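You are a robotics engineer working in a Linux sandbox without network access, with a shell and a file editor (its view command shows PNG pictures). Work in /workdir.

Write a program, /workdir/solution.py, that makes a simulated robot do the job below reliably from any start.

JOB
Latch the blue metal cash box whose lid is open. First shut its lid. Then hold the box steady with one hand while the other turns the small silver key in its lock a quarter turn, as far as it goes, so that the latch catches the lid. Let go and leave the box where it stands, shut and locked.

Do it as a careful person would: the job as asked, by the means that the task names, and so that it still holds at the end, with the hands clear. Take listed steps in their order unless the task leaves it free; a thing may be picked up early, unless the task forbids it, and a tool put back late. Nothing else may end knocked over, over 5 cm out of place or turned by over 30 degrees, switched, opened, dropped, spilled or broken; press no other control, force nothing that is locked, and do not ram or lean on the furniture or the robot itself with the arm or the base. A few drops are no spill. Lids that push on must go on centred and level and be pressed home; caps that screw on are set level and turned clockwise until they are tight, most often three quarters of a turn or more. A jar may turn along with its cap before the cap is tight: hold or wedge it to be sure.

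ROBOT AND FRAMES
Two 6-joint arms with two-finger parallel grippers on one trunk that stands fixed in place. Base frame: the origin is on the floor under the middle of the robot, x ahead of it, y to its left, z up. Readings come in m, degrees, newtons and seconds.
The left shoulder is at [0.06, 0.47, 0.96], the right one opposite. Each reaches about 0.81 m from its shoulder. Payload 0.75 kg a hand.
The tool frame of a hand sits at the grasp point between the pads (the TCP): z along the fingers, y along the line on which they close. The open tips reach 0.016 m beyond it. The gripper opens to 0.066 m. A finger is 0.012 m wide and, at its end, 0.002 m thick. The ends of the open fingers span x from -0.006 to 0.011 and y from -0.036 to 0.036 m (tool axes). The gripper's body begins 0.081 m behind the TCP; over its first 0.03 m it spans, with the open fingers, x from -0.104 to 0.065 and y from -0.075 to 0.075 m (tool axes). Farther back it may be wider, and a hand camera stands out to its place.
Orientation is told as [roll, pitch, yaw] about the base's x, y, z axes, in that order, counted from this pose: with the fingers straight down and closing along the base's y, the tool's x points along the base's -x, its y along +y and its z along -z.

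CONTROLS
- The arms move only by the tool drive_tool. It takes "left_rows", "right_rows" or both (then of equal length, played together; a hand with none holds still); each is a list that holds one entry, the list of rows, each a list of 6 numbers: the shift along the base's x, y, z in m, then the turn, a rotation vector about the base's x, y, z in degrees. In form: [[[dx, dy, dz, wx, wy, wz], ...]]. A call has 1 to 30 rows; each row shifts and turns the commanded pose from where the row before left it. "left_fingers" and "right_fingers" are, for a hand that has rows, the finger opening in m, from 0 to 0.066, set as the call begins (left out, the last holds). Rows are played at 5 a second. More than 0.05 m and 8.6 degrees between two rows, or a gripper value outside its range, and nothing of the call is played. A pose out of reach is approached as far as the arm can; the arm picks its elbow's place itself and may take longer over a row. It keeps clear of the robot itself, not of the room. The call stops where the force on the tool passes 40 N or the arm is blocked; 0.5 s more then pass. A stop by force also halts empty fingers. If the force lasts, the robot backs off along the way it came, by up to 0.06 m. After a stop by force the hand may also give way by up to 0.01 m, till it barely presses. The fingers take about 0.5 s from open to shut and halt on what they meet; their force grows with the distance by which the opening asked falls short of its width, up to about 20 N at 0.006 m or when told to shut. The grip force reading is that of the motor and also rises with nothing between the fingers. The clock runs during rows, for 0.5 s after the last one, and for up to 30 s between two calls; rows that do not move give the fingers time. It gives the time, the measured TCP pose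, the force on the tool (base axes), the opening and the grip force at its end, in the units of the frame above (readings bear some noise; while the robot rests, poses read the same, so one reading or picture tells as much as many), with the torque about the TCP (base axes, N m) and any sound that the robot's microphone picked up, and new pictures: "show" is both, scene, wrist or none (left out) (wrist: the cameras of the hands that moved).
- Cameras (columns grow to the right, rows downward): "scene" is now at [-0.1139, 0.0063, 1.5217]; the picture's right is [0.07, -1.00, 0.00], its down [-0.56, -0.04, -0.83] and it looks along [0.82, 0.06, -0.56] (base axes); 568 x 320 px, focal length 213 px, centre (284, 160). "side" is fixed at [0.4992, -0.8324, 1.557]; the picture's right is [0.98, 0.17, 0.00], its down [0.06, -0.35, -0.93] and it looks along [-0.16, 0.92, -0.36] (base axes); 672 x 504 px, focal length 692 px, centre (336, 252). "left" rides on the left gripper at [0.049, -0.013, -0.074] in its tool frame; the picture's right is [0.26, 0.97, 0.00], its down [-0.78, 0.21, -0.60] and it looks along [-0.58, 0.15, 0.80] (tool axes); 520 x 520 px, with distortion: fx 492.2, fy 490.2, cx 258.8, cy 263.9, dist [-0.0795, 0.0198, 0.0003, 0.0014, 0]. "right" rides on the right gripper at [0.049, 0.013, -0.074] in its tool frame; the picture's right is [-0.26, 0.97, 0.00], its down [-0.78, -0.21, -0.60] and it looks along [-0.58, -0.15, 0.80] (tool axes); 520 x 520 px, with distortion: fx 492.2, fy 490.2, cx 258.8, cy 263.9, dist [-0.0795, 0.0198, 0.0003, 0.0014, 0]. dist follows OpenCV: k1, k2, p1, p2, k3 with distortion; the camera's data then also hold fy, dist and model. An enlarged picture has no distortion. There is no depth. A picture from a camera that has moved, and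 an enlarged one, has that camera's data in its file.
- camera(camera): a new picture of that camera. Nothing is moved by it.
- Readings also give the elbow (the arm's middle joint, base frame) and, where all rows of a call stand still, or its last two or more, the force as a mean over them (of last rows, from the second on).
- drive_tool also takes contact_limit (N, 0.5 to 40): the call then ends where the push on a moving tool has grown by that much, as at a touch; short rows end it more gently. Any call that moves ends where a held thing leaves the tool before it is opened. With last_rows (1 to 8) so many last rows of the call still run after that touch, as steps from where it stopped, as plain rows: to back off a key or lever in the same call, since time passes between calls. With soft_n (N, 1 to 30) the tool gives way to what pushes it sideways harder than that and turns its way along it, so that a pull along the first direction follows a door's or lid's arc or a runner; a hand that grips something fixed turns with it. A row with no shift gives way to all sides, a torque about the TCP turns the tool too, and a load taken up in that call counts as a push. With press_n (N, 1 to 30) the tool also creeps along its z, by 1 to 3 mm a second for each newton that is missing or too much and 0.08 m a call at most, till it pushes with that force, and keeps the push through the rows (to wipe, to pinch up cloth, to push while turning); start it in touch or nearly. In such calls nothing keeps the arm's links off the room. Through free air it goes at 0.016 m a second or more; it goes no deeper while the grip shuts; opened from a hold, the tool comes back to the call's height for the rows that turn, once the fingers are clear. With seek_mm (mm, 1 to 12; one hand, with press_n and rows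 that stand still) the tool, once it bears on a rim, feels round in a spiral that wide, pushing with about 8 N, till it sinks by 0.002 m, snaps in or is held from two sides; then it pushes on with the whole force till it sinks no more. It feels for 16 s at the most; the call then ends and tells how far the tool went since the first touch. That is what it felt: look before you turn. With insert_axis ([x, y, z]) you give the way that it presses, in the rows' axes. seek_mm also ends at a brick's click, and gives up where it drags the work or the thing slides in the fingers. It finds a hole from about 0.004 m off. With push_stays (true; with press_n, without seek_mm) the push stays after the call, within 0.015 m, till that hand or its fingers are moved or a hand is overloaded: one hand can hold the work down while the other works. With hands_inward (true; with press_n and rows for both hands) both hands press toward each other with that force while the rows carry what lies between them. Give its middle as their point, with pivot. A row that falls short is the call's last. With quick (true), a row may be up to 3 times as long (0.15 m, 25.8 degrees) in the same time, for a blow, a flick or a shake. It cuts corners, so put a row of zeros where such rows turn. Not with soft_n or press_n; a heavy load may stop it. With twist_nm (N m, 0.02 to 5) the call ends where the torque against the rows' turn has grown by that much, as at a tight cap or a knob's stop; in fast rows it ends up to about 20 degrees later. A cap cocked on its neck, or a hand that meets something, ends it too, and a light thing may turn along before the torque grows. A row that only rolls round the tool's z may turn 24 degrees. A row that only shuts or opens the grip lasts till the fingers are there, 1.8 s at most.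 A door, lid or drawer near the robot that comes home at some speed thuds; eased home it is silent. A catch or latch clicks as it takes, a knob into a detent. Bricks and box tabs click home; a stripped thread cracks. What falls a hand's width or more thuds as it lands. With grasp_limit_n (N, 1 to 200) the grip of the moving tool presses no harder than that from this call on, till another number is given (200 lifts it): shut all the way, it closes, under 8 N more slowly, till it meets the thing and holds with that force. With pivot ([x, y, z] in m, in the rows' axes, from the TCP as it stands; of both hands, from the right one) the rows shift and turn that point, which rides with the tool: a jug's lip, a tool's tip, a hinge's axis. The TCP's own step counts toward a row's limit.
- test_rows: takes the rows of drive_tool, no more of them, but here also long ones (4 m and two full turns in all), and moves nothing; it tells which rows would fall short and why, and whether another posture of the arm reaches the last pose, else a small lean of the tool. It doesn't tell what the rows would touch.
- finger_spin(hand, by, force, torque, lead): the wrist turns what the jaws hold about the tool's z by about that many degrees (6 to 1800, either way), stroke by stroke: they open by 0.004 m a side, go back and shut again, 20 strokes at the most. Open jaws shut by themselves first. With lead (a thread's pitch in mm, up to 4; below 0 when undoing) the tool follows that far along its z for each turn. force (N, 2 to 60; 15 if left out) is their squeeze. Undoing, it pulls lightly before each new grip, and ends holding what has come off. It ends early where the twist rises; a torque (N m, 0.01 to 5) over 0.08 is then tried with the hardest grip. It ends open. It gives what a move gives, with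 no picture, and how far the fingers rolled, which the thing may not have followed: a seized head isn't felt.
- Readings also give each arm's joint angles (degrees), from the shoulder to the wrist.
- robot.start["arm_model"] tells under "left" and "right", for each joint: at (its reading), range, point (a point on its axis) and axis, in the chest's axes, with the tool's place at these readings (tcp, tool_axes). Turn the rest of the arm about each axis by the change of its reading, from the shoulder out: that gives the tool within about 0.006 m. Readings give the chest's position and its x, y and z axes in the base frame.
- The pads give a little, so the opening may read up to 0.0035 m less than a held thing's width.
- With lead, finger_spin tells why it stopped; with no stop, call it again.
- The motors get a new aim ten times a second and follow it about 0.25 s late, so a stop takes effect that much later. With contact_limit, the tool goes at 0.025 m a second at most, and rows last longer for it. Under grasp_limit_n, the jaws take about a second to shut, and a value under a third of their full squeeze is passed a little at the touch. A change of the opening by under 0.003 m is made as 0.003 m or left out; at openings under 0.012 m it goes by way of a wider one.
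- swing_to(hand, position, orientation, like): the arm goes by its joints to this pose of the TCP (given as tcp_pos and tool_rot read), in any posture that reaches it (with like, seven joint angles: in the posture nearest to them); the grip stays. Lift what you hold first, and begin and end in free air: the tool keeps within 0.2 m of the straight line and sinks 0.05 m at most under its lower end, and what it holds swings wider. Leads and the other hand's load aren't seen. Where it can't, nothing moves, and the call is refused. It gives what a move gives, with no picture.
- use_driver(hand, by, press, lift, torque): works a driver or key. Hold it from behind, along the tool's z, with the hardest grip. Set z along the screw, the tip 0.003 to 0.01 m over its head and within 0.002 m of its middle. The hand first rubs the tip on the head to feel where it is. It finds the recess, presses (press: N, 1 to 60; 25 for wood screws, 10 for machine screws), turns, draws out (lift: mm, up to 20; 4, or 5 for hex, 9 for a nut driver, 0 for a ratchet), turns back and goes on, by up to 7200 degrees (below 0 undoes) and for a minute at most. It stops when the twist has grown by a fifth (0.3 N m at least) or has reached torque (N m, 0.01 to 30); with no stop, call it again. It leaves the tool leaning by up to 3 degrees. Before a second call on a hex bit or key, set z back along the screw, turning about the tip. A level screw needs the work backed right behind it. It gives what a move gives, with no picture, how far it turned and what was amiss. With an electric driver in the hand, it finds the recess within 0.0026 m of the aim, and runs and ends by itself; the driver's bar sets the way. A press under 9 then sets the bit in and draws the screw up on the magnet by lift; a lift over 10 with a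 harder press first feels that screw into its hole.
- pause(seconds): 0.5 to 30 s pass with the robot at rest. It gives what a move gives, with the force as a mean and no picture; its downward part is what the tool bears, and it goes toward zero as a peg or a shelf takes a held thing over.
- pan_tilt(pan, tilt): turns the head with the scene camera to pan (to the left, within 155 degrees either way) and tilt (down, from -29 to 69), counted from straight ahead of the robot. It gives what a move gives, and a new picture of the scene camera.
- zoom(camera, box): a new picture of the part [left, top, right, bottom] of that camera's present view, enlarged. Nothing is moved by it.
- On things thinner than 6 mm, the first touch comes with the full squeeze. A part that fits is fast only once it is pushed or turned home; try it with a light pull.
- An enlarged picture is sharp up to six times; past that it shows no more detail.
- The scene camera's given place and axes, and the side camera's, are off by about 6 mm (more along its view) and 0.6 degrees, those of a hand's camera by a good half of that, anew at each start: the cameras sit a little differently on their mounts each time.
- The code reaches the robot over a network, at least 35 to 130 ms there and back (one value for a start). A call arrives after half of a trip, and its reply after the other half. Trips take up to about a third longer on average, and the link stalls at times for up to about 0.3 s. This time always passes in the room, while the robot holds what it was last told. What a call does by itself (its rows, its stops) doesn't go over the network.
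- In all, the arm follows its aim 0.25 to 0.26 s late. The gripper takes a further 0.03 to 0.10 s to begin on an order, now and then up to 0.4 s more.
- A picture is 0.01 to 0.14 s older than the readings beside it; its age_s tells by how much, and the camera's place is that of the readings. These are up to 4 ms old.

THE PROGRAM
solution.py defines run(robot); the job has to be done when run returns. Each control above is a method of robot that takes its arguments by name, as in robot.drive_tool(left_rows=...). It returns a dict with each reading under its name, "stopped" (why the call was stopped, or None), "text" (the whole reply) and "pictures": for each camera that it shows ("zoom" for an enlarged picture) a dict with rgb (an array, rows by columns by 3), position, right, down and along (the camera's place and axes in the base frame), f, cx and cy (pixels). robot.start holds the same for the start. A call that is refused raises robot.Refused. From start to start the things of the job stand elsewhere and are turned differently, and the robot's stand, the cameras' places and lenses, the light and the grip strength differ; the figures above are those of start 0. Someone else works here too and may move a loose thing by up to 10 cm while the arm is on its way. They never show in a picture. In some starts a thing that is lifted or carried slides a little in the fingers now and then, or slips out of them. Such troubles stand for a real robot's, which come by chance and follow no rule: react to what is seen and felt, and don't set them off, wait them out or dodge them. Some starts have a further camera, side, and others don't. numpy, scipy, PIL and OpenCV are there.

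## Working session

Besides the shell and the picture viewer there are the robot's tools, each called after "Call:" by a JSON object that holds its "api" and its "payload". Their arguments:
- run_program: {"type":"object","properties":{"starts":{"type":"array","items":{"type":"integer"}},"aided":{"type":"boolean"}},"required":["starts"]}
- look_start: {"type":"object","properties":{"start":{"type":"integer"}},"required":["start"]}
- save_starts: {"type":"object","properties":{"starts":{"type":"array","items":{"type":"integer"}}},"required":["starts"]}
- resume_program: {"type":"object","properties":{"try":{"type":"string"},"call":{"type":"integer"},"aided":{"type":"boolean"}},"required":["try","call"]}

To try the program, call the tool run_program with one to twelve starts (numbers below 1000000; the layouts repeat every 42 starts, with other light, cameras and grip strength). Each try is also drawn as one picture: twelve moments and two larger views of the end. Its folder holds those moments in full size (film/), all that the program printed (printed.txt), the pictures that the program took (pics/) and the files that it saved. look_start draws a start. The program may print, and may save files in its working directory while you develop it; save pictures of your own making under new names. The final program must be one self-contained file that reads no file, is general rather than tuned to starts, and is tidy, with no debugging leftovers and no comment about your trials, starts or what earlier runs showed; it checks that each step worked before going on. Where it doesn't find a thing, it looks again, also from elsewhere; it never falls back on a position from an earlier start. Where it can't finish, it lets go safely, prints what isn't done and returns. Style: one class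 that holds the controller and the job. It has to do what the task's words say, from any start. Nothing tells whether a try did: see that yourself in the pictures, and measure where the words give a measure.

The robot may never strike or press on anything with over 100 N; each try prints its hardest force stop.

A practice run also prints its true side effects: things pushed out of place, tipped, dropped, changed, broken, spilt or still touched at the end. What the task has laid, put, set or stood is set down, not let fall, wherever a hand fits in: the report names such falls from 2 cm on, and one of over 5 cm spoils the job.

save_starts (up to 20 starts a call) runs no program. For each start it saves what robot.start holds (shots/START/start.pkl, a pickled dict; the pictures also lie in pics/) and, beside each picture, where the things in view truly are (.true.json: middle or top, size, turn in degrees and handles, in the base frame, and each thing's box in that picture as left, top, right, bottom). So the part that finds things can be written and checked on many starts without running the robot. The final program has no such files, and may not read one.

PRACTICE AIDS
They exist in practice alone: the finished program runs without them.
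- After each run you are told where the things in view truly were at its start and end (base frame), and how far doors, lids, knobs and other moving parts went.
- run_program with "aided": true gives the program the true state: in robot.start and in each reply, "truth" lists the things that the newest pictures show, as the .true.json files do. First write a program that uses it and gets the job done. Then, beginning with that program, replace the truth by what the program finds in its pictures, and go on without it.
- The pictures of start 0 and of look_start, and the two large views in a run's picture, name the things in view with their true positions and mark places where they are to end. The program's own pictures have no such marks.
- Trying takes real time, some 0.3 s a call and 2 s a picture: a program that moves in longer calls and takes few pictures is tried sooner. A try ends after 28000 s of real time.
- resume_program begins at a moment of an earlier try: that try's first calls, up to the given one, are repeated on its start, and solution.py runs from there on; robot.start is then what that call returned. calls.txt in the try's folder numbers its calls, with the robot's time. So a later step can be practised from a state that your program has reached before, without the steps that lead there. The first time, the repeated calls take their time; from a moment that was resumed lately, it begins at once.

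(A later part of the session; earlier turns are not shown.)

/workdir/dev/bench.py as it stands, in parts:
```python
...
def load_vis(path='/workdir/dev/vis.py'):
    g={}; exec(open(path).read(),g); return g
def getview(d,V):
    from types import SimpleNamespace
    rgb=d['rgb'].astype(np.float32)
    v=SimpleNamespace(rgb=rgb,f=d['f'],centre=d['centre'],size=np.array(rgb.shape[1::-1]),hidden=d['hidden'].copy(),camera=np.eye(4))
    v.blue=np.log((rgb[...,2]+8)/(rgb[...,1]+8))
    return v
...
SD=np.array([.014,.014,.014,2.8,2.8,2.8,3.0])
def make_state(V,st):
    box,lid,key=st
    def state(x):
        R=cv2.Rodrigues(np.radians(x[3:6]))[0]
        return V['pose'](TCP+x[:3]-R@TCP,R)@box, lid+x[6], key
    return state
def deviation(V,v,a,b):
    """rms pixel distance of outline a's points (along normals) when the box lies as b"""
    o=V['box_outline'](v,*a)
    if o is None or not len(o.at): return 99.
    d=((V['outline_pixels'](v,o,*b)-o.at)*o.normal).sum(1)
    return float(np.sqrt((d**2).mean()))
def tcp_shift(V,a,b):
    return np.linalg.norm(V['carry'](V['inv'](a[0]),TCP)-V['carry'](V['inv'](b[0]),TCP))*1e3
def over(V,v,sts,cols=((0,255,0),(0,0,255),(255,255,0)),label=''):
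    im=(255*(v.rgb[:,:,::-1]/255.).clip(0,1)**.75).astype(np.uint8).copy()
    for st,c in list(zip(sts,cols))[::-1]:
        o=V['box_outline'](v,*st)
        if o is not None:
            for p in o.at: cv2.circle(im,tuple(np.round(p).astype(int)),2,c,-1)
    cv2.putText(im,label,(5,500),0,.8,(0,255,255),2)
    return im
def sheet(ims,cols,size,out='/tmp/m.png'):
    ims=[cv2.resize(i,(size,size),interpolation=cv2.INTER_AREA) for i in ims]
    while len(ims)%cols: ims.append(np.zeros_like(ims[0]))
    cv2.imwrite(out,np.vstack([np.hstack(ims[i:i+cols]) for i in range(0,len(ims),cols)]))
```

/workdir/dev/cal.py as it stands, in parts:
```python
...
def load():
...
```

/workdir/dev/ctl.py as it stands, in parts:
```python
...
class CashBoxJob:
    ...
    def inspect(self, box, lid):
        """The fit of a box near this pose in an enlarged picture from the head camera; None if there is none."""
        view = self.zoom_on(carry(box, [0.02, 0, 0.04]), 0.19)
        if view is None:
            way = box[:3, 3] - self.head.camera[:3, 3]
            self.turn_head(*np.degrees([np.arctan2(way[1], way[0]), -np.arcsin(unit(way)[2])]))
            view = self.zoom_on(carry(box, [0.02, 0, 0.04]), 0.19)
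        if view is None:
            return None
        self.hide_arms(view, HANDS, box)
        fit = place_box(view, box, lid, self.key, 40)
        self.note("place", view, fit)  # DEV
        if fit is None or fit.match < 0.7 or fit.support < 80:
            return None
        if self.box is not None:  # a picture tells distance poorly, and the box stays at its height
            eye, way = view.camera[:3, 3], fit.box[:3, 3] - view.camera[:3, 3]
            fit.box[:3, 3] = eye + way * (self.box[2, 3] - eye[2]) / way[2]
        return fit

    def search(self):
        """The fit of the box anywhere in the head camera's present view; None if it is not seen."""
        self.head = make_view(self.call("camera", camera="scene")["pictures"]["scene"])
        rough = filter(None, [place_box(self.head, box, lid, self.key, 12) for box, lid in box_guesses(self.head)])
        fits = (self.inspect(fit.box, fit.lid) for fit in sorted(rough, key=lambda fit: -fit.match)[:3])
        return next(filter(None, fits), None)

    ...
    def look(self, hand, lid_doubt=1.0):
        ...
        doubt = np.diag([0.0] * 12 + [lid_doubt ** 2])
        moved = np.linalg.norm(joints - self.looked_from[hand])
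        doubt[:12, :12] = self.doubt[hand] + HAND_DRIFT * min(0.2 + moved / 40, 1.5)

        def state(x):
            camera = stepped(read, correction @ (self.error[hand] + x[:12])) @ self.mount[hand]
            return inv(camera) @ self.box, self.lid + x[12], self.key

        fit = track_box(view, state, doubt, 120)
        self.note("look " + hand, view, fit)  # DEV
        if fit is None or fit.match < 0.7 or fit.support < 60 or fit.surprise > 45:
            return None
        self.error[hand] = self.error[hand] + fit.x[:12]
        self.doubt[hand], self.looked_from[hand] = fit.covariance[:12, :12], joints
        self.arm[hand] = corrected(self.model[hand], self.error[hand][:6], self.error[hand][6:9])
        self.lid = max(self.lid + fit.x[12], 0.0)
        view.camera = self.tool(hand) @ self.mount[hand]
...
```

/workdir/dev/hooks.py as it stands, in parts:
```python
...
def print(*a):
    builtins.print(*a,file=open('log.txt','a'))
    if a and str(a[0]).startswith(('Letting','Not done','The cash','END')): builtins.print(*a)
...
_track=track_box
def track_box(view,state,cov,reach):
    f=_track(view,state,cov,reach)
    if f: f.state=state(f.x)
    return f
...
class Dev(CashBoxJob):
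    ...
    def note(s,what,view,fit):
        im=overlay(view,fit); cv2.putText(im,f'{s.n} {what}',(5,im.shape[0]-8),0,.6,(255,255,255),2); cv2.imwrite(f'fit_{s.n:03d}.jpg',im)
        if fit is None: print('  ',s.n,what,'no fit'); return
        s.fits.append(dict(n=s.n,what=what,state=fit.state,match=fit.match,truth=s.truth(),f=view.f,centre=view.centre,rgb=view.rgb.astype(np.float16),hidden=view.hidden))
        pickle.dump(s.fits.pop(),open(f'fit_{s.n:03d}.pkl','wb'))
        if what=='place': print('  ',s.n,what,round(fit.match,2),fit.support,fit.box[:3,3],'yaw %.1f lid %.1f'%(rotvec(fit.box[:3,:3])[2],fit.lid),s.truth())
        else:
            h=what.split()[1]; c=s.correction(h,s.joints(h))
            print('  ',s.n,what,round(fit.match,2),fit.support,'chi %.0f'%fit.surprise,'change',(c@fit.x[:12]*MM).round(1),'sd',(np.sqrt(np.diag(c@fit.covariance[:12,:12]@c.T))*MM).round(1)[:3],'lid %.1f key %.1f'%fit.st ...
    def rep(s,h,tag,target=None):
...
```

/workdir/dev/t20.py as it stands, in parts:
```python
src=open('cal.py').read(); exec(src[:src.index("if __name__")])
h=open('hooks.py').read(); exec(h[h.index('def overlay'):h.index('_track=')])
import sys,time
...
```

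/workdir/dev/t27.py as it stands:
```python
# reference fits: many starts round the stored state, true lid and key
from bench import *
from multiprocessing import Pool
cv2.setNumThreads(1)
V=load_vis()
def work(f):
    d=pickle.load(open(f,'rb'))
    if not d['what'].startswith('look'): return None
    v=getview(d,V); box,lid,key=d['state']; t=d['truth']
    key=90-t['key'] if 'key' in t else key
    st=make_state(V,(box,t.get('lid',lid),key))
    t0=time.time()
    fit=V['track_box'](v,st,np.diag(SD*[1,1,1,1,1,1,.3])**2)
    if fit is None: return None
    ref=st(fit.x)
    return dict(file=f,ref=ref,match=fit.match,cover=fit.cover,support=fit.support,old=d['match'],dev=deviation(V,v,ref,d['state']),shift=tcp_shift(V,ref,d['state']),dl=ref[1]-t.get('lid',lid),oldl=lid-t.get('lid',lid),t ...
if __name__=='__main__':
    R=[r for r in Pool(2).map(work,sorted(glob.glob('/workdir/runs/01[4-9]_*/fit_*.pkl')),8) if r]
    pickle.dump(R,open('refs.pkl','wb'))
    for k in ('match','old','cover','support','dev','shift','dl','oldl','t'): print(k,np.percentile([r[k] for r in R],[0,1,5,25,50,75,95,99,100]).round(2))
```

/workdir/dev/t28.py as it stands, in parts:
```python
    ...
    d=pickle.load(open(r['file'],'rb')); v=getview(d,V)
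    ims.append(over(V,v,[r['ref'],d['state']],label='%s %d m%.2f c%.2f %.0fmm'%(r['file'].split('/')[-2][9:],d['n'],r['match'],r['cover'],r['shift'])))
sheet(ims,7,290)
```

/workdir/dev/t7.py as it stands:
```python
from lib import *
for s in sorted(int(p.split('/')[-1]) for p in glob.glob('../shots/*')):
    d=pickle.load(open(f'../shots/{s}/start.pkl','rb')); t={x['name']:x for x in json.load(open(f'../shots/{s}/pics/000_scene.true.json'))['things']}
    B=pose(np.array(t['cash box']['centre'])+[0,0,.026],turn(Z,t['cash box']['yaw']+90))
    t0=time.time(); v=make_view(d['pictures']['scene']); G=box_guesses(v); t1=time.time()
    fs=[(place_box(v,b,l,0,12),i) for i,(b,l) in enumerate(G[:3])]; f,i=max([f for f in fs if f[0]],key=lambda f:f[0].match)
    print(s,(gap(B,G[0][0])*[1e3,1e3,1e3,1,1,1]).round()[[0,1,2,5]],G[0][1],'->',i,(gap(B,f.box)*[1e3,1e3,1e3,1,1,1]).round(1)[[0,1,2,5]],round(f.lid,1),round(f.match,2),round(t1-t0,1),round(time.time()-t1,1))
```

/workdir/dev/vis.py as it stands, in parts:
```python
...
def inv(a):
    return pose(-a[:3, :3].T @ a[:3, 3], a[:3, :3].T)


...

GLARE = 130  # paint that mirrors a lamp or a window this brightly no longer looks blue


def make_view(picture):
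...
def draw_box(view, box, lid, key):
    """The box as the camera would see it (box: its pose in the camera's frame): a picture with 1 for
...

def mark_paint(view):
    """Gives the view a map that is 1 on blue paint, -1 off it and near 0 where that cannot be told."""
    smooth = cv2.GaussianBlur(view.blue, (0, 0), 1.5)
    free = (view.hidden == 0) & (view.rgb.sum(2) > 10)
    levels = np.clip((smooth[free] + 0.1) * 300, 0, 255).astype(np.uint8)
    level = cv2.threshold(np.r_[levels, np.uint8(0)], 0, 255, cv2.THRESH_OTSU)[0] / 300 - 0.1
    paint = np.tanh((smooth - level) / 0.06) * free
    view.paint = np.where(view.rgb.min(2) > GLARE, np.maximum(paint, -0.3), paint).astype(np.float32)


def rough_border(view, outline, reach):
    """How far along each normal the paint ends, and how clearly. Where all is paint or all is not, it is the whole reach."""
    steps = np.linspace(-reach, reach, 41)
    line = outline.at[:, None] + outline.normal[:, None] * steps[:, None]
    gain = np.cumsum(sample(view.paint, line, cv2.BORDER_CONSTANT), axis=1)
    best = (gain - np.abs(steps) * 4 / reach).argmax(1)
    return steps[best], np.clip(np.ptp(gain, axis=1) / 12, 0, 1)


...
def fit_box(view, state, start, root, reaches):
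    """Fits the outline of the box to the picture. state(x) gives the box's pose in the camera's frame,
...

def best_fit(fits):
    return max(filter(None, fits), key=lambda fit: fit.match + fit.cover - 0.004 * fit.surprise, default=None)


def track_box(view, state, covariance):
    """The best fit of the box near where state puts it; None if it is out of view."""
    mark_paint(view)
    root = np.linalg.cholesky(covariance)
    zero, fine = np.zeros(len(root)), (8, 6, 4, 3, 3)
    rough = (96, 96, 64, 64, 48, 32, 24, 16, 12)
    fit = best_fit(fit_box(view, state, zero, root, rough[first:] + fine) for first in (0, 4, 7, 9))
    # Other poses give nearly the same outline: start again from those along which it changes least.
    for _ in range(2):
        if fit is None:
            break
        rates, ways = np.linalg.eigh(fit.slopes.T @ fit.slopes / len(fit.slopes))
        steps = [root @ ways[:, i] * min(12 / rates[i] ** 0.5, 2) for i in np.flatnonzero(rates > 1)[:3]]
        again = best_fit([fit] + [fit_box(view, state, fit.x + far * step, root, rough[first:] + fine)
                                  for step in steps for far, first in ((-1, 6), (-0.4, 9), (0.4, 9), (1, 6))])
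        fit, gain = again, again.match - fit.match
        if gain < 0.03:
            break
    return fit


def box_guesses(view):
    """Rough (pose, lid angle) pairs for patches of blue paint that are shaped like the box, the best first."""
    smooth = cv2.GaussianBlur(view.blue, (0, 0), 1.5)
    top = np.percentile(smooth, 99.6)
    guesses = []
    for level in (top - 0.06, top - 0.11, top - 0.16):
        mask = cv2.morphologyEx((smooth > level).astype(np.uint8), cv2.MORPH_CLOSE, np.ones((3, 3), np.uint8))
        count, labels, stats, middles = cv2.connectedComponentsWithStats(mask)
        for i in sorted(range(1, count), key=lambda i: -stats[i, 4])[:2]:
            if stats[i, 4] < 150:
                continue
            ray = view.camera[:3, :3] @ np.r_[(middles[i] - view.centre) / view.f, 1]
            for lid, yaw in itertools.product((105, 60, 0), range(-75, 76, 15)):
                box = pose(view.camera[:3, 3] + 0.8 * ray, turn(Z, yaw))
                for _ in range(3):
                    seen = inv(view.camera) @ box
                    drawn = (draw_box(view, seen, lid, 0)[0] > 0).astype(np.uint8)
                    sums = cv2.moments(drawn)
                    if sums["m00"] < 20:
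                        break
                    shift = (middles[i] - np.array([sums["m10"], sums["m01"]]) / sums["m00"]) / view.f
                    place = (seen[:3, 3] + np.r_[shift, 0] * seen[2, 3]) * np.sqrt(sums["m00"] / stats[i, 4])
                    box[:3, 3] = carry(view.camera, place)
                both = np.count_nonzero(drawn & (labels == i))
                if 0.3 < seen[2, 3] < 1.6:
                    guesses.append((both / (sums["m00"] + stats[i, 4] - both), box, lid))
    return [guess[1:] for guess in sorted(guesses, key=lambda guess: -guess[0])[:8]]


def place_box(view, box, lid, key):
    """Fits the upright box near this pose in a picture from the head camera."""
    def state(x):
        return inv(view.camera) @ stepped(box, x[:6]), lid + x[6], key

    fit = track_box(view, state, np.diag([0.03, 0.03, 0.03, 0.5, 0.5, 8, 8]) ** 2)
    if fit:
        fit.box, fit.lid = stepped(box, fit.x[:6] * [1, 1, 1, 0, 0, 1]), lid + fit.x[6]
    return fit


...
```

View /tmp/m.png

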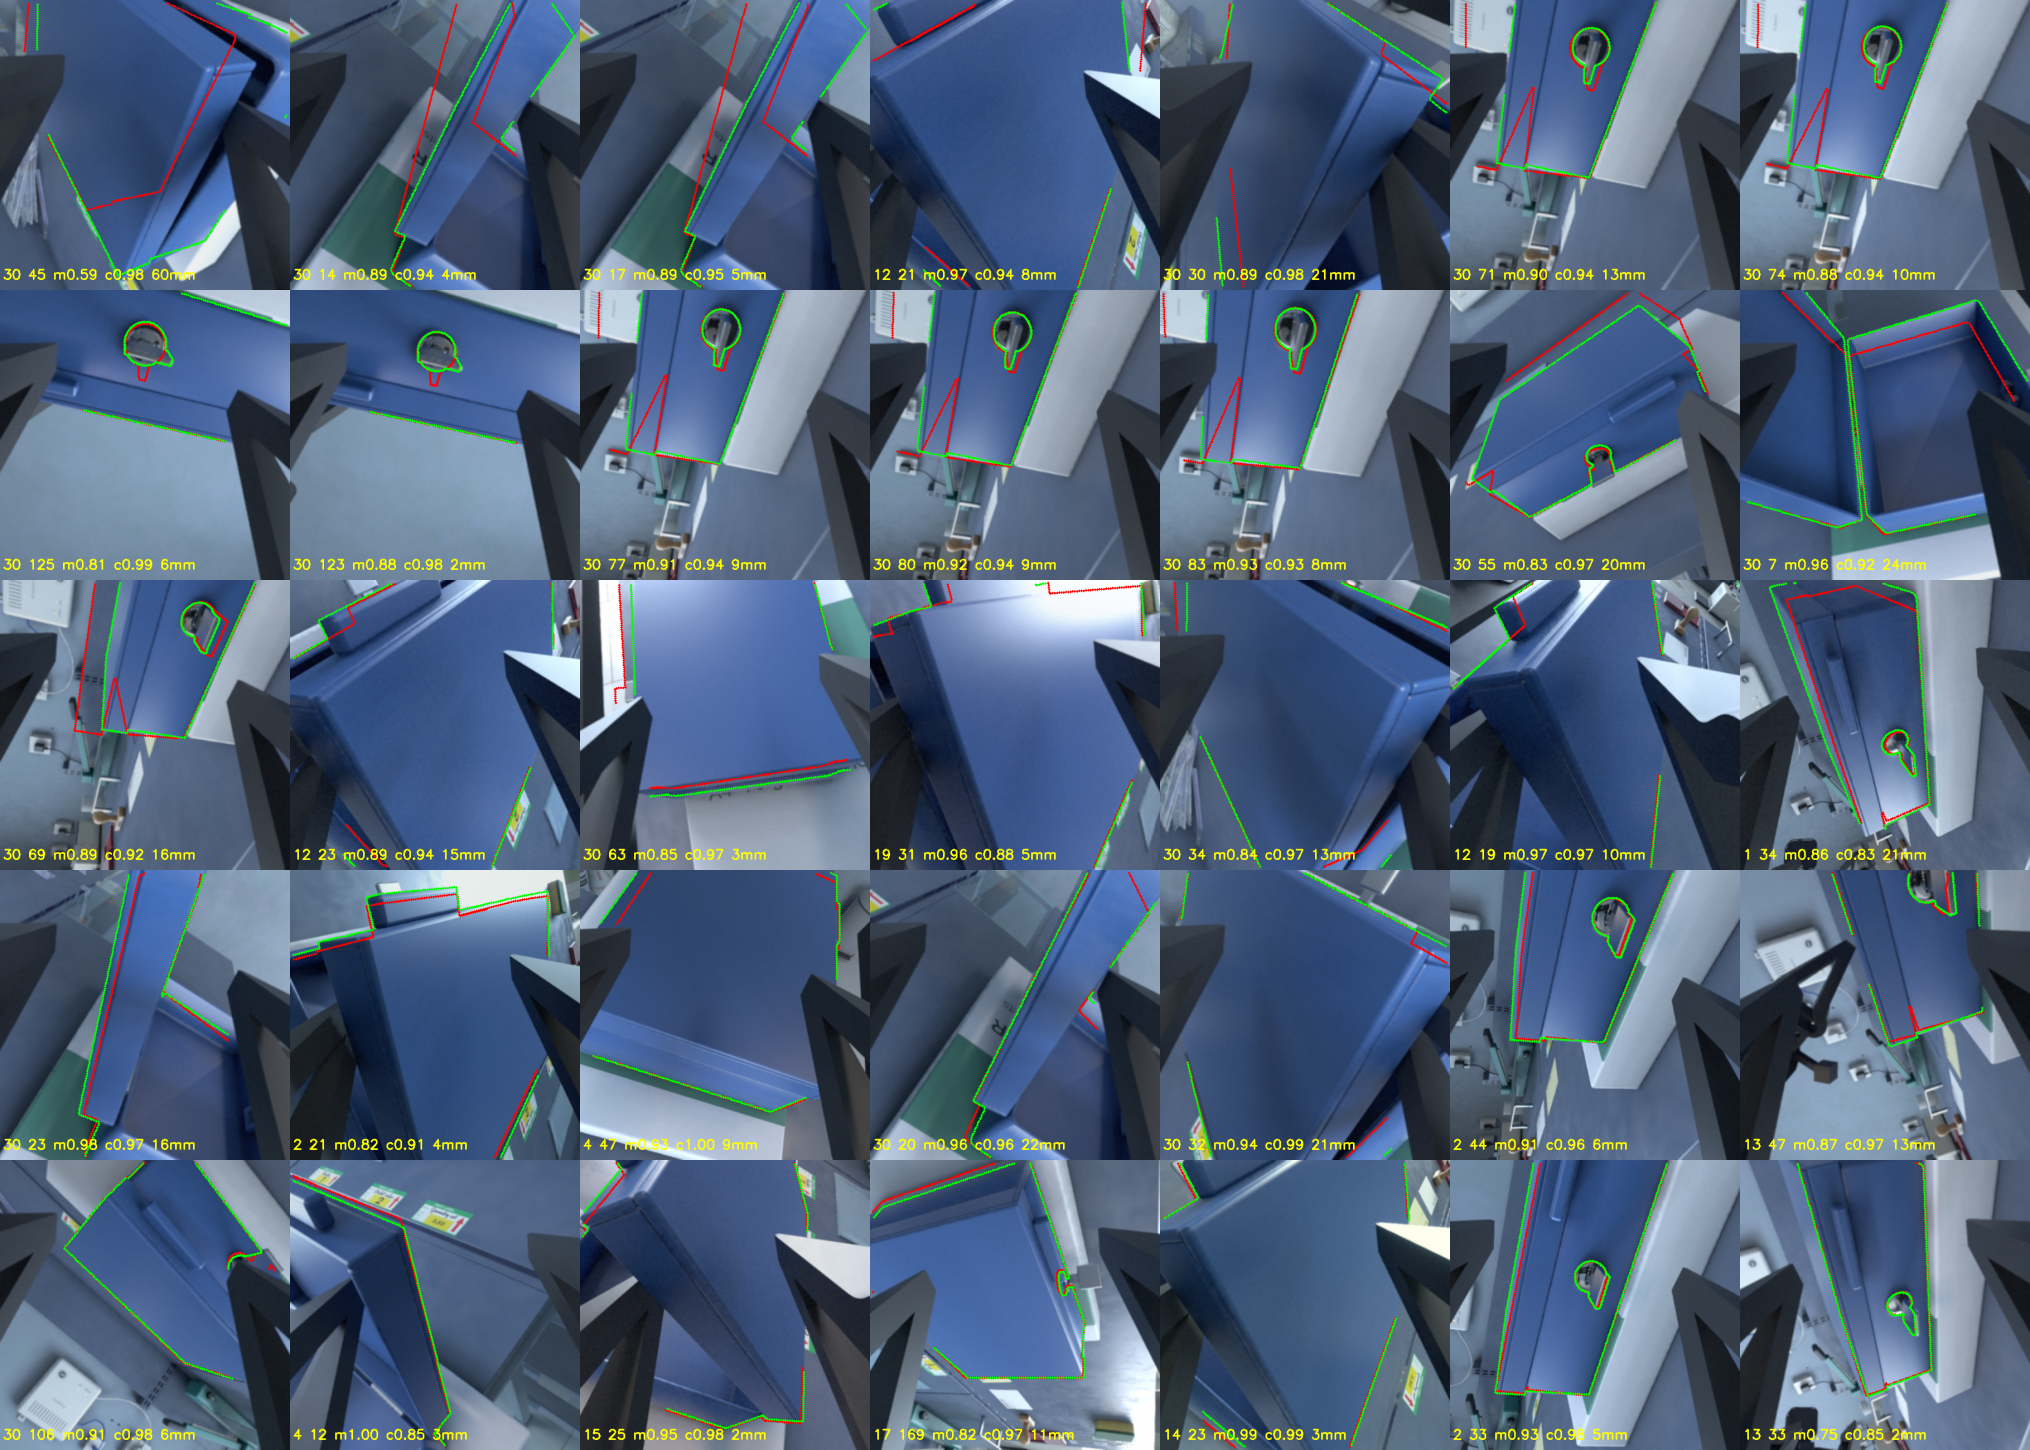

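```bash
cd /workdir/dev; cat > t29.py <<'E'
from bench import *
from multiprocessing import Pool
cv2.setNumThreads(1)
path=sys.argv[1]; scale=float(sys.argv[2]); trials=int(sys.argv[3])
V=load_vis(path); OLD='old4' in path
def work(a):
    i,r=a
    d=pickle.load(open(r['file'],'rb')); v=getview(d,V); out=[]
    for k in range(trials):
        rng=np.random.default_rng(i*10+k)
        x=rng.normal(size=7)*SD*scale
        prior=make_state(V,r['ref'])(x); prior=(prior[0],max(prior[1],0),prior[2])
        st=make_state(V,prior); t0=time.time()
        fit=V['track_box'](v,st,np.diag(SD)**2,*([120] if OLD else []))
        if fit is None: out.append(dict(r=r,dev=99,shift=99,match=0,cover=0,support=0,sur=0,st=prior,prior=prior,t=0)); continue
        s=st(fit.x)
        out.append(dict(r=r,dev=deviation(V,v,r['ref'],s),shift=tcp_shift(V,r['ref'],s),match=fit.match,cover=getattr(fit,'cover',1),support=fit.support,sur=fit.surprise,st=s,prior=prior,t=time.time()-t0))
    return out
if __name__=='__main__':
    R=pickle.load(open('refs.pkl','rb'))
    O=sum(Pool(2).map(work,list(enumerate(R)),8),[])
    pickle.dump(O,open('/tmp/bench.pkl','wb'))
    bad=np.array([o['dev']>6 for o in O]); acc=np.array([o['match']>=.7 and o['support']>=60 and o['sur']<=45 and o['cover']>.6 for o in O])
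    print(path,scale,'n',len(O),'bad',bad.sum(),'bad&accepted',(bad&acc).sum(),'good&rejected',(~bad&~acc).sum(),'t %.2f'%np.mean([o['t'] for o in O]))
    print(' shift of good',np.percentile([o['shift'] for o,b in zip(O,bad) if not b],[50,90,99]).round(1),'of bad accepted',np.sort([o['shift'] for o,b in zip(O,bad&acc) if b]).round()[-25:])
E
export OMP_NUM_THREADS=1 OPENBLAS_NUM_THREADS=1; python3 t29.py vis_old4.py 1 1;  python3 t29.py vis.py 1 2
```

```text
vis_old4.py 1.0 n 476 bad 98 bad&accepted 80 good&rejected 0 t 0.22
 shift of good [ 0.9  4.7 17.8] of bad accepted [17. 17. 17. 18. 18. 19. 20. 21. 22. 22. 23. 24. 24. 24. 24. 25. 26. 27.
 27. 28. 28. 32. 34. 46. 52.]
vis.py 1.0 n 952 bad 81 bad&accepted 47 good&rejected 4 t 0.24
 shift of good [ 0.9  5.2 17.6] of bad accepted [13. 14. 15. 15. 15. 16. 16. 17. 17. 18. 19. 21. 21. 23. 23. 24. 24. 25.
 26. 26. 27. 28. 30. 33. 57.]
```

```bash
cd /workdir/dev; cat > t30.py <<'E'
from bench import *
V=load_vis(); O=pickle.load(open('/tmp/bench.pkl','rb'))
bad=[o for o in O if o['dev']>6]
acc=lambda o:o['match']>=.7 and o['support']>=60 and o['sur']<=45 and o['cover']>.6
if len(sys.argv)>1: bad=[o for o in bad if acc(o)]
bad.sort(key=lambda o:-o['shift'])
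step=max(1,len(bad)//28)
ims=[]
for o in bad[::step][:28]:
    r=o['r']; d=pickle.load(open(r['file'],'rb')); v=getview(d,V)
    im=over(V,v,[r['ref'],o['st']],label='%s %d m%.2f c%.2f s%.0f %.0fmm'%(r['file'].split('/')[-2][9:],d['n'],o['match'],o['cover'],o['sur'],o['shift']))
    cv2.putText(im,'m%.2f c%.2f'%(r['match'],r['cover']),(5,470),0,.8,(0,255,0),2); ims.append(im)
sheet(ims,7,280)
E
python3 t30.py a
```

```text
(no output)
```

View /tmp/m.png

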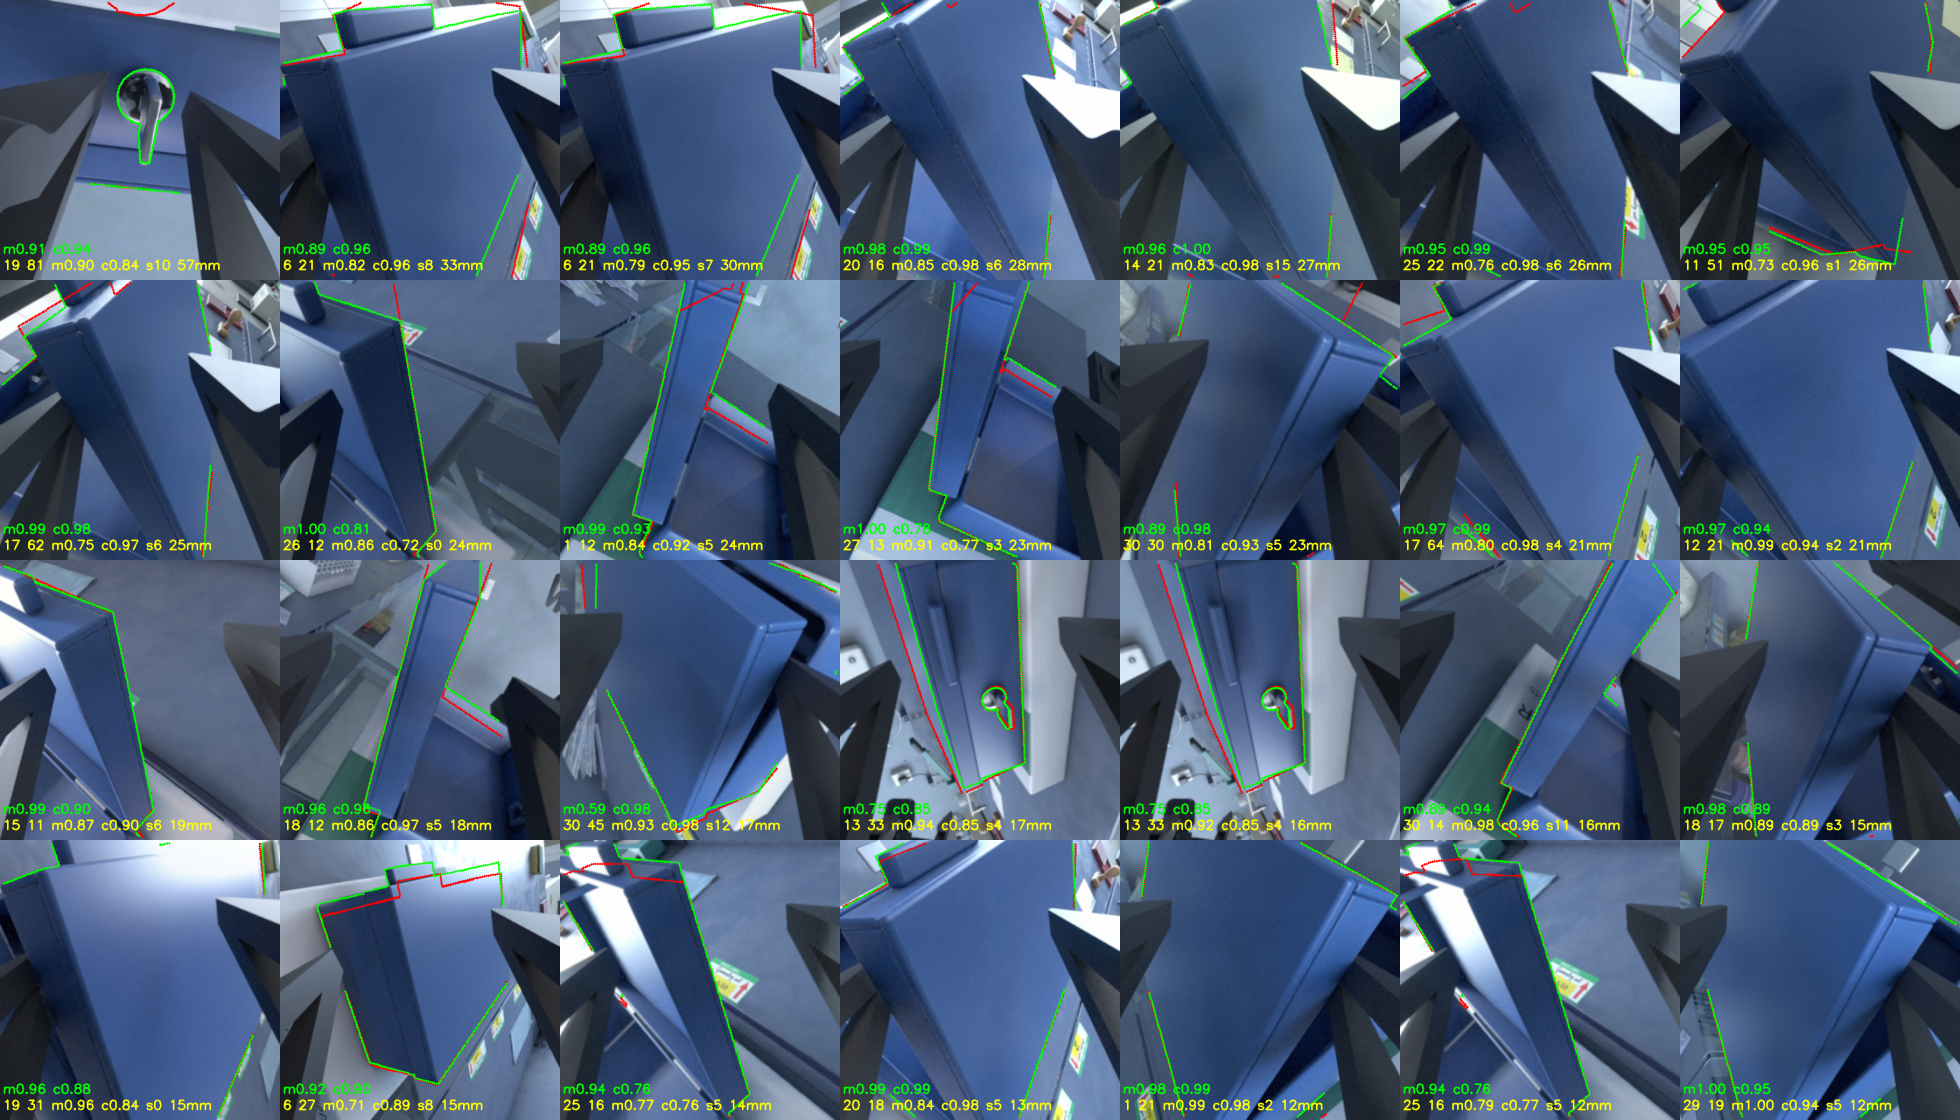

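```bash
cd /workdir/dev; python3 - <<'E'
s=open('vis.py').read()
a=s.index("def track_box(view, state, covariance):"); b=s.index("def box_guesses(view):")
new='''def track_box(view, state, covariance, rounds=4):
    """The best fit of the box near where state puts it; None if it is out of view. Many poses give nearly the
    same outline, so each round starts anew from some that are like the best so far."""
    mark_paint(view)
    root, random = np.linalg.cholesky(covariance), np.random.default_rng(0)
    reaches, size = (96, 96, 64, 64, 48, 32, 24, 16, 12, 8, 6, 4, 3, 3), len(root)
    starts = [(np.zeros(size), first) for first in (0, 4, 7, 9)]
    starts += [(root @ random.normal(size=size), 2) for _ in range(3 * rounds)]
    fit = best_fit(fit_box(view, state, start, root, reaches[first:]) for start, first in starts)
    for _ in range(rounds if fit else 0):
        alike = root @ np.linalg.cholesky(np.linalg.inv(fit.slopes.T @ fit.slopes / len(fit.slopes) / 6 ** 2 + np.eye(size)))
        starts = [(fit.x + side * step, first) for step, first in zip(random.normal(size=(8, size)) @ alike.T, (6, 8, 9, 9) * 2)
                  for side in (-1, 1)]
        fit = best_fit([fit] + [fit_box(view, state, start, root, reaches[first:]) for start, first in starts])
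    return fit


'''
open('vis.py','w').write(s[:a]+new+s[b:])
E
export OMP_NUM_THREADS=1 OPENBLAS_NUM_THREADS=1; python3 t27.py; timeout 400 python3 t29.py vis.py 1 1
```

```text
match [0.78 0.81 0.85 0.92 0.95 0.98 1.   1.   1.  ]
old [0.38 0.56 0.7  0.86 0.92 0.96 0.99 1.   1.  ]
cover [0.65 0.76 0.84 0.92 0.96 0.98 0.99 1.   1.  ]
support [ 83.    97.   142.75 178.   214.   269.   304.25 342.25 381.  ]
dev [1.000e-02 3.000e-02 7.000e-02 3.400e-01 9.200e-01 1.850e+00 1.130e+01
 4.303e+01 7.210e+01]
shift [3.000e-02 5.000e-02 1.800e-01 7.600e-01 1.600e+00 2.980e+00 9.680e+00
 2.092e+01 7.008e+01]
dl [-1.06 -0.99 -0.7  -0.23  0.02  0.21  0.49  0.68  0.92]
oldl [-5.24 -2.73 -1.32 -0.43  0.06  0.54  2.13  7.58 12.97]
t [0.76 0.8  0.85 0.92 1.03 1.14 1.23 1.33 1.38]
vis.py 1.0 n 476 bad 16 bad&accepted 14 good&rejected 2 t 1.09
 shift of good [ 1.2  5.1 17.1] of bad accepted [ 6.  8.  9. 11. 11. 12. 12. 12. 14. 14. 19. 23. 27. 60.]
```

```bash
cd /workdir/dev; sed -i 's/sheet(ims,7,280)/sheet(ims,6,300)/' t30.py; python3 t30.py
```

```text
(no output)
```

View /tmp/m.png

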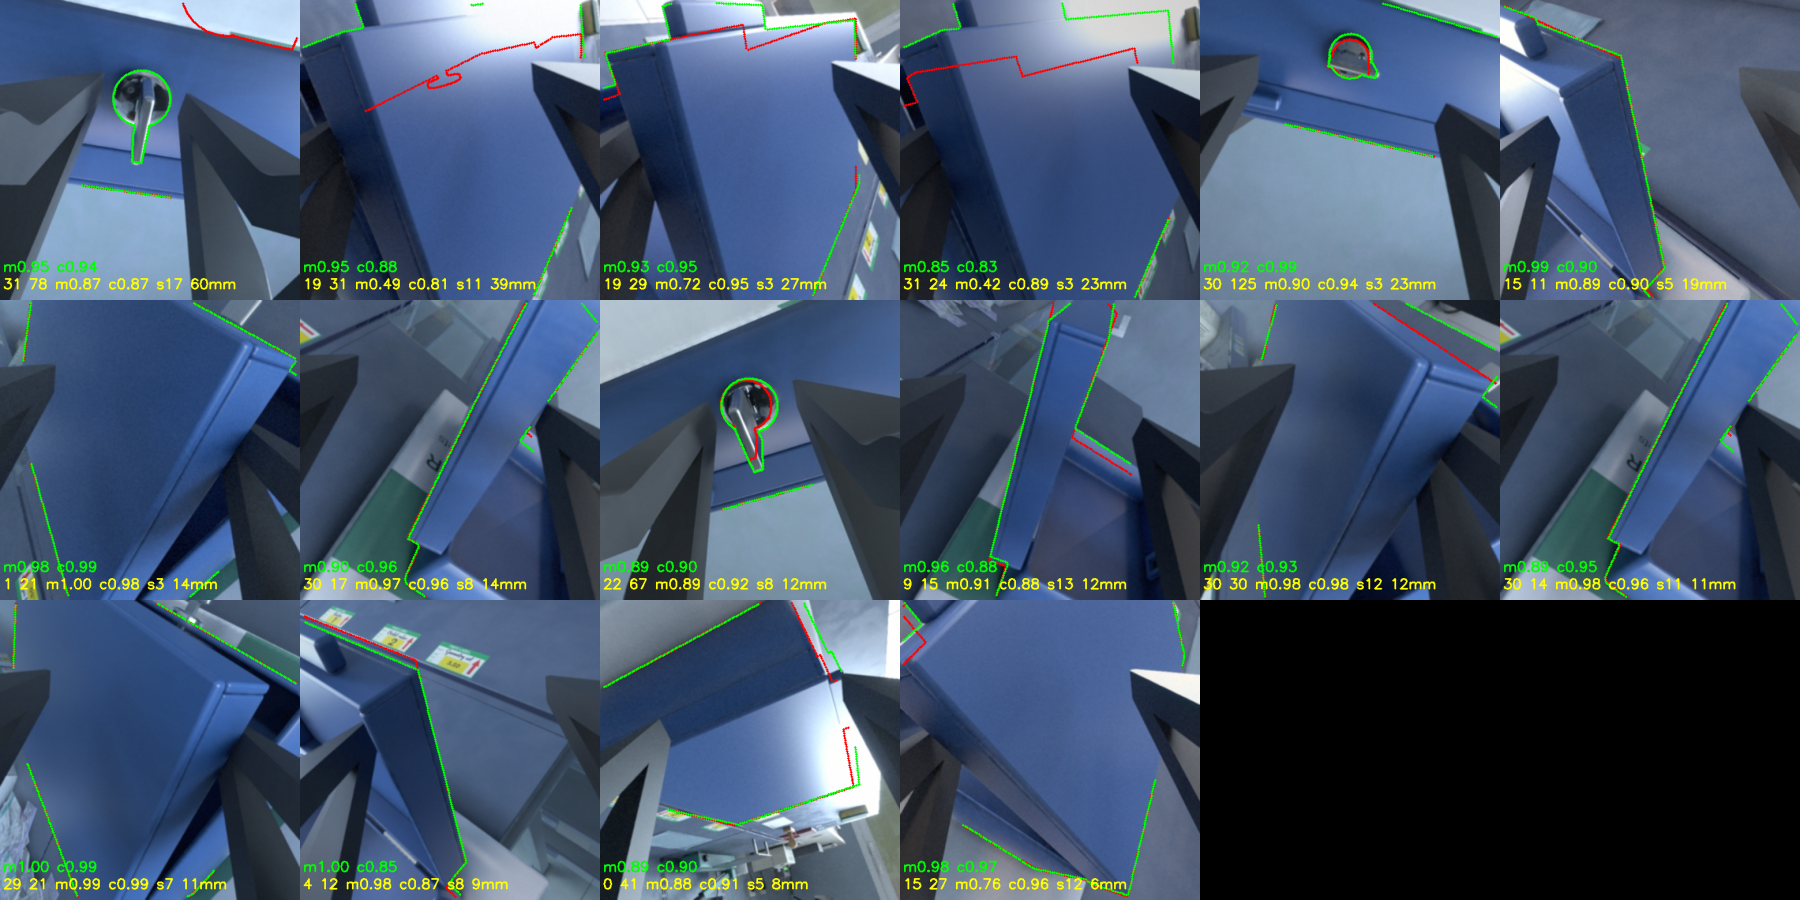

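```bash
cd /workdir/dev; python3 - <<'E'
s=open('vis.py').read()
a=s.index("def mark_paint(view):"); b=s.index("def rough_border(")
s=s[:a]+'''def mark_paint(view, near):
    """Gives the view a map that is 1 on blue paint, -1 off it and near 0 where that cannot be told.
    What counts as blue is taken from the pixels near the box."""
    smooth = cv2.GaussianBlur(view.blue, (0, 0), 1.5)
    free = (view.hidden == 0) & (view.rgb.sum(2) > 10)
    levels = np.clip((smooth[free & near] + 0.1) * 300, 0, 255).astype(np.uint8)
    level = cv2.threshold(np.append(levels, np.uint8(0)), 0, 255, cv2.THRESH_OTSU)[0] / 300 - 0.1
    paint = np.tanh((smooth - level) / 0.06) * free
    view.paint = np.where(view.rgb.min(2) > GLARE, np.maximum(paint, -0.3), paint).astype(np.float32)


'''+s[b:]
a=s.index("def track_box(view, state, covariance, rounds=4):"); b=s.index("def box_guesses(view):")
new='''def track_box(view, state, covariance, reach, rounds):
    """The best fit of the box within reach (pixels) of where state puts it; None if it is out of view. Many
    poses give nearly the same outline, so each round starts anew from some that are like the best so far."""
    root, size, random = np.linalg.cholesky(covariance), len(covariance), np.random.default_rng(0)
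    drawn = draw_box(view, *state(np.zeros(size)))[0]
    mark_paint(view, cv2.dilate(drawn, np.ones((2 * reach, 2 * reach), np.uint8)) > 0)

    def best_of(fit, starts, spans):
        fits = [fit_box(view, state, start, root, [r for r in REACHES if r <= min(span, reach)])
                for start, span in zip(starts, itertools.cycle(spans))]
        return max(filter(None, [fit] + fits), key=lambda fit: fit.match + fit.cover - 0.004 * fit.surprise, default=None)

    best = best_of(None, np.zeros((4, size)), (96, 48, 16, 8))
    best = best_of(best, random.normal(size=(6 * rounds, size)) @ root.T, (64, 64, 10))
    for _ in range(rounds if best else 0):
        firmness = best.slopes.T @ best.slopes / len(best.slopes) / 6 ** 2 + np.eye(size)
        steps = random.normal(size=(8, size)) @ (root @ np.linalg.cholesky(np.linalg.inv(firmness))).T
        best = best_of(best, best.x + np.vstack([steps, -steps]), (24, 12, 10, 8))
    return best


'''
s=s[:a]+new+s[b:]
a=s.index("def best_fit(fits):"); b=s.index("def track_box(")
s=s[:a]+s[b:]
s=s.replace('''no longer looks blue
''','''no longer looks blue
REACHES = (96, 96, 64, 64, 48, 32, 24, 16, 12, 10, 8, 6, 4, 3, 3)  # pixels within which a fit seeks the paint's border
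''')
s=s.replace("def place_box(view, box, lid, key):","def place_box(view, box, lid, key, reach, rounds):").replace("8, 8]) ** 2)","8, 8]) ** 2, reach, rounds)")
open('vis.py','w').write(s)
s=open('ctl.py').read()
s=s.replace("place_box(view, box, lid, self.key, 40)","place_box(view, box, lid, self.key, 48, 2)").replace("place_box(self.head, box, lid, self.key, 12)","place_box(self.head, box, lid, self.key, 16, 1)").replace("track_box(view, state, doubt, 120)","track_box(view, state, doubt, 96, 4)")
open('ctl.py','w').write(s)
s=open('hooks.py').read()
s=s.replace("def track_box(view,state,cov,reach):\n    f=_track(view,state,cov,reach)","def track_box(view,state,*a):\n    f=_track(view,state,*a)").replace("print('  ',s.n,what,round(fit.match,2),fit.support,'chi %.0f'%fit.surprise,","print('  ',s.n,what,round(fit.match,2),fit.support,'chi %.0f'%fit.surprise,'cover %.2f'%fit.cover,")
open('hooks.py','w').write(s)
s=open('t29.py').read()
s=s.replace("np.diag(SD)**2,*([120] if OLD else [])","np.diag(SD*min(scale,1))**2,*([120] if OLD else [96,4])").replace("o['match']>=.7 ","o['match']>=.75 ")
open('t29.py','w').write(s)
s=open('t27.py').read()
s=s.replace(",.3])**2)",",.3])**2,96,4)")
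open('t27.py','w').write(s)
E
export OMP_NUM_THREADS=1 OPENBLAS_NUM_THREADS=1; (python3 t29.py vis.py 1 1; cp /tmp/bench.pkl /tmp/bench1.pkl; python3 t29.py vis_old4.py 0.4 1; python3 t29.py vis.py 0.4 1) 2>&1 | tee /tmp/b.txt; cat t7.py
```

```text
vis.py 1.0 n 476 bad 16 bad&accepted 12 good&rejected 2 t 1.76
 shift of good [ 1.2  5.5 18.2] of bad accepted [ 6.  8.  8. 10. 10. 11. 12. 12. 15. 18. 20. 31.]
vis_old4.py 0.4 n 476 bad 14 bad&accepted 12 good&rejected 0 t 0.26
 shift of good [1.2 3.4 8.1] of bad accepted [ 1.  7.  8.  8.  8.  8.  9.  9.  9. 10. 10. 11.]
Still running in the background as job /tmp/bash_jobs.1000/ab49f2071305 (pid 4287).
```

```bash
tail -32 /tmp/bash_jobs.1000/ab49f2071305/stdout; cd /workdir/dev; python3 t30.py
```

```text
vis.py 1.0 n 476 bad 16 bad&accepted 12 good&rejected 2 t 1.76
 shift of good [ 1.2  5.5 18.2] of bad accepted [ 6.  8.  8. 10. 10. 11. 12. 12. 15. 18. 20. 31.]
vis_old4.py 0.4 n 476 bad 14 bad&accepted 12 good&rejected 0 t 0.26
 shift of good [1.2 3.4 8.1] of bad accepted [ 1.  7.  8.  8.  8.  8.  9.  9.  9. 10. 10. 11.]
vis.py 0.4 n 476 bad 5 bad&accepted 5 good&rejected 0 t 1.59
 shift of good [1.2 3.4 7.6] of bad accepted [ 5.  5.  8.  9. 11.]
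from lib import *
for s in sorted(int(p.split('/')[-1]) for p in glob.glob('../shots/*')):
    d=pickle.load(open(f'../shots/{s}/start.pkl','rb')); t={x['name']:x for x in json.load(open(f'../shots/{s}/pics/000_scene.true.json'))['things']}
    B=pose(np.array(t['cash box']['centre'])+[0,0,.026],turn(Z,t['cash box']['yaw']+90))
    t0=time.time(); v=make_view(d['pictures']['scene']); G=box_guesses(v); t1=time.time()
    fs=[(place_box(v,b,l,0,12),i) for i,(b,l) in enumerate(G[:3])]; f,i=max([f for f in fs if f[0]],key=lambda f:f[0].match)
    print(s,(gap(B,G[0][0])*[1e3,1e3,1e3,1,1,1]).round()[[0,1,2,5]],G[0][1],'->',i,(gap(B,f.box)*[1e3,1e3,1e3,1,1,1]).round(1)[[0,1,2,5]],round(f.lid,1),round(f.match,2),round(t1-t0,1),round(time.time()-t1,1))
```

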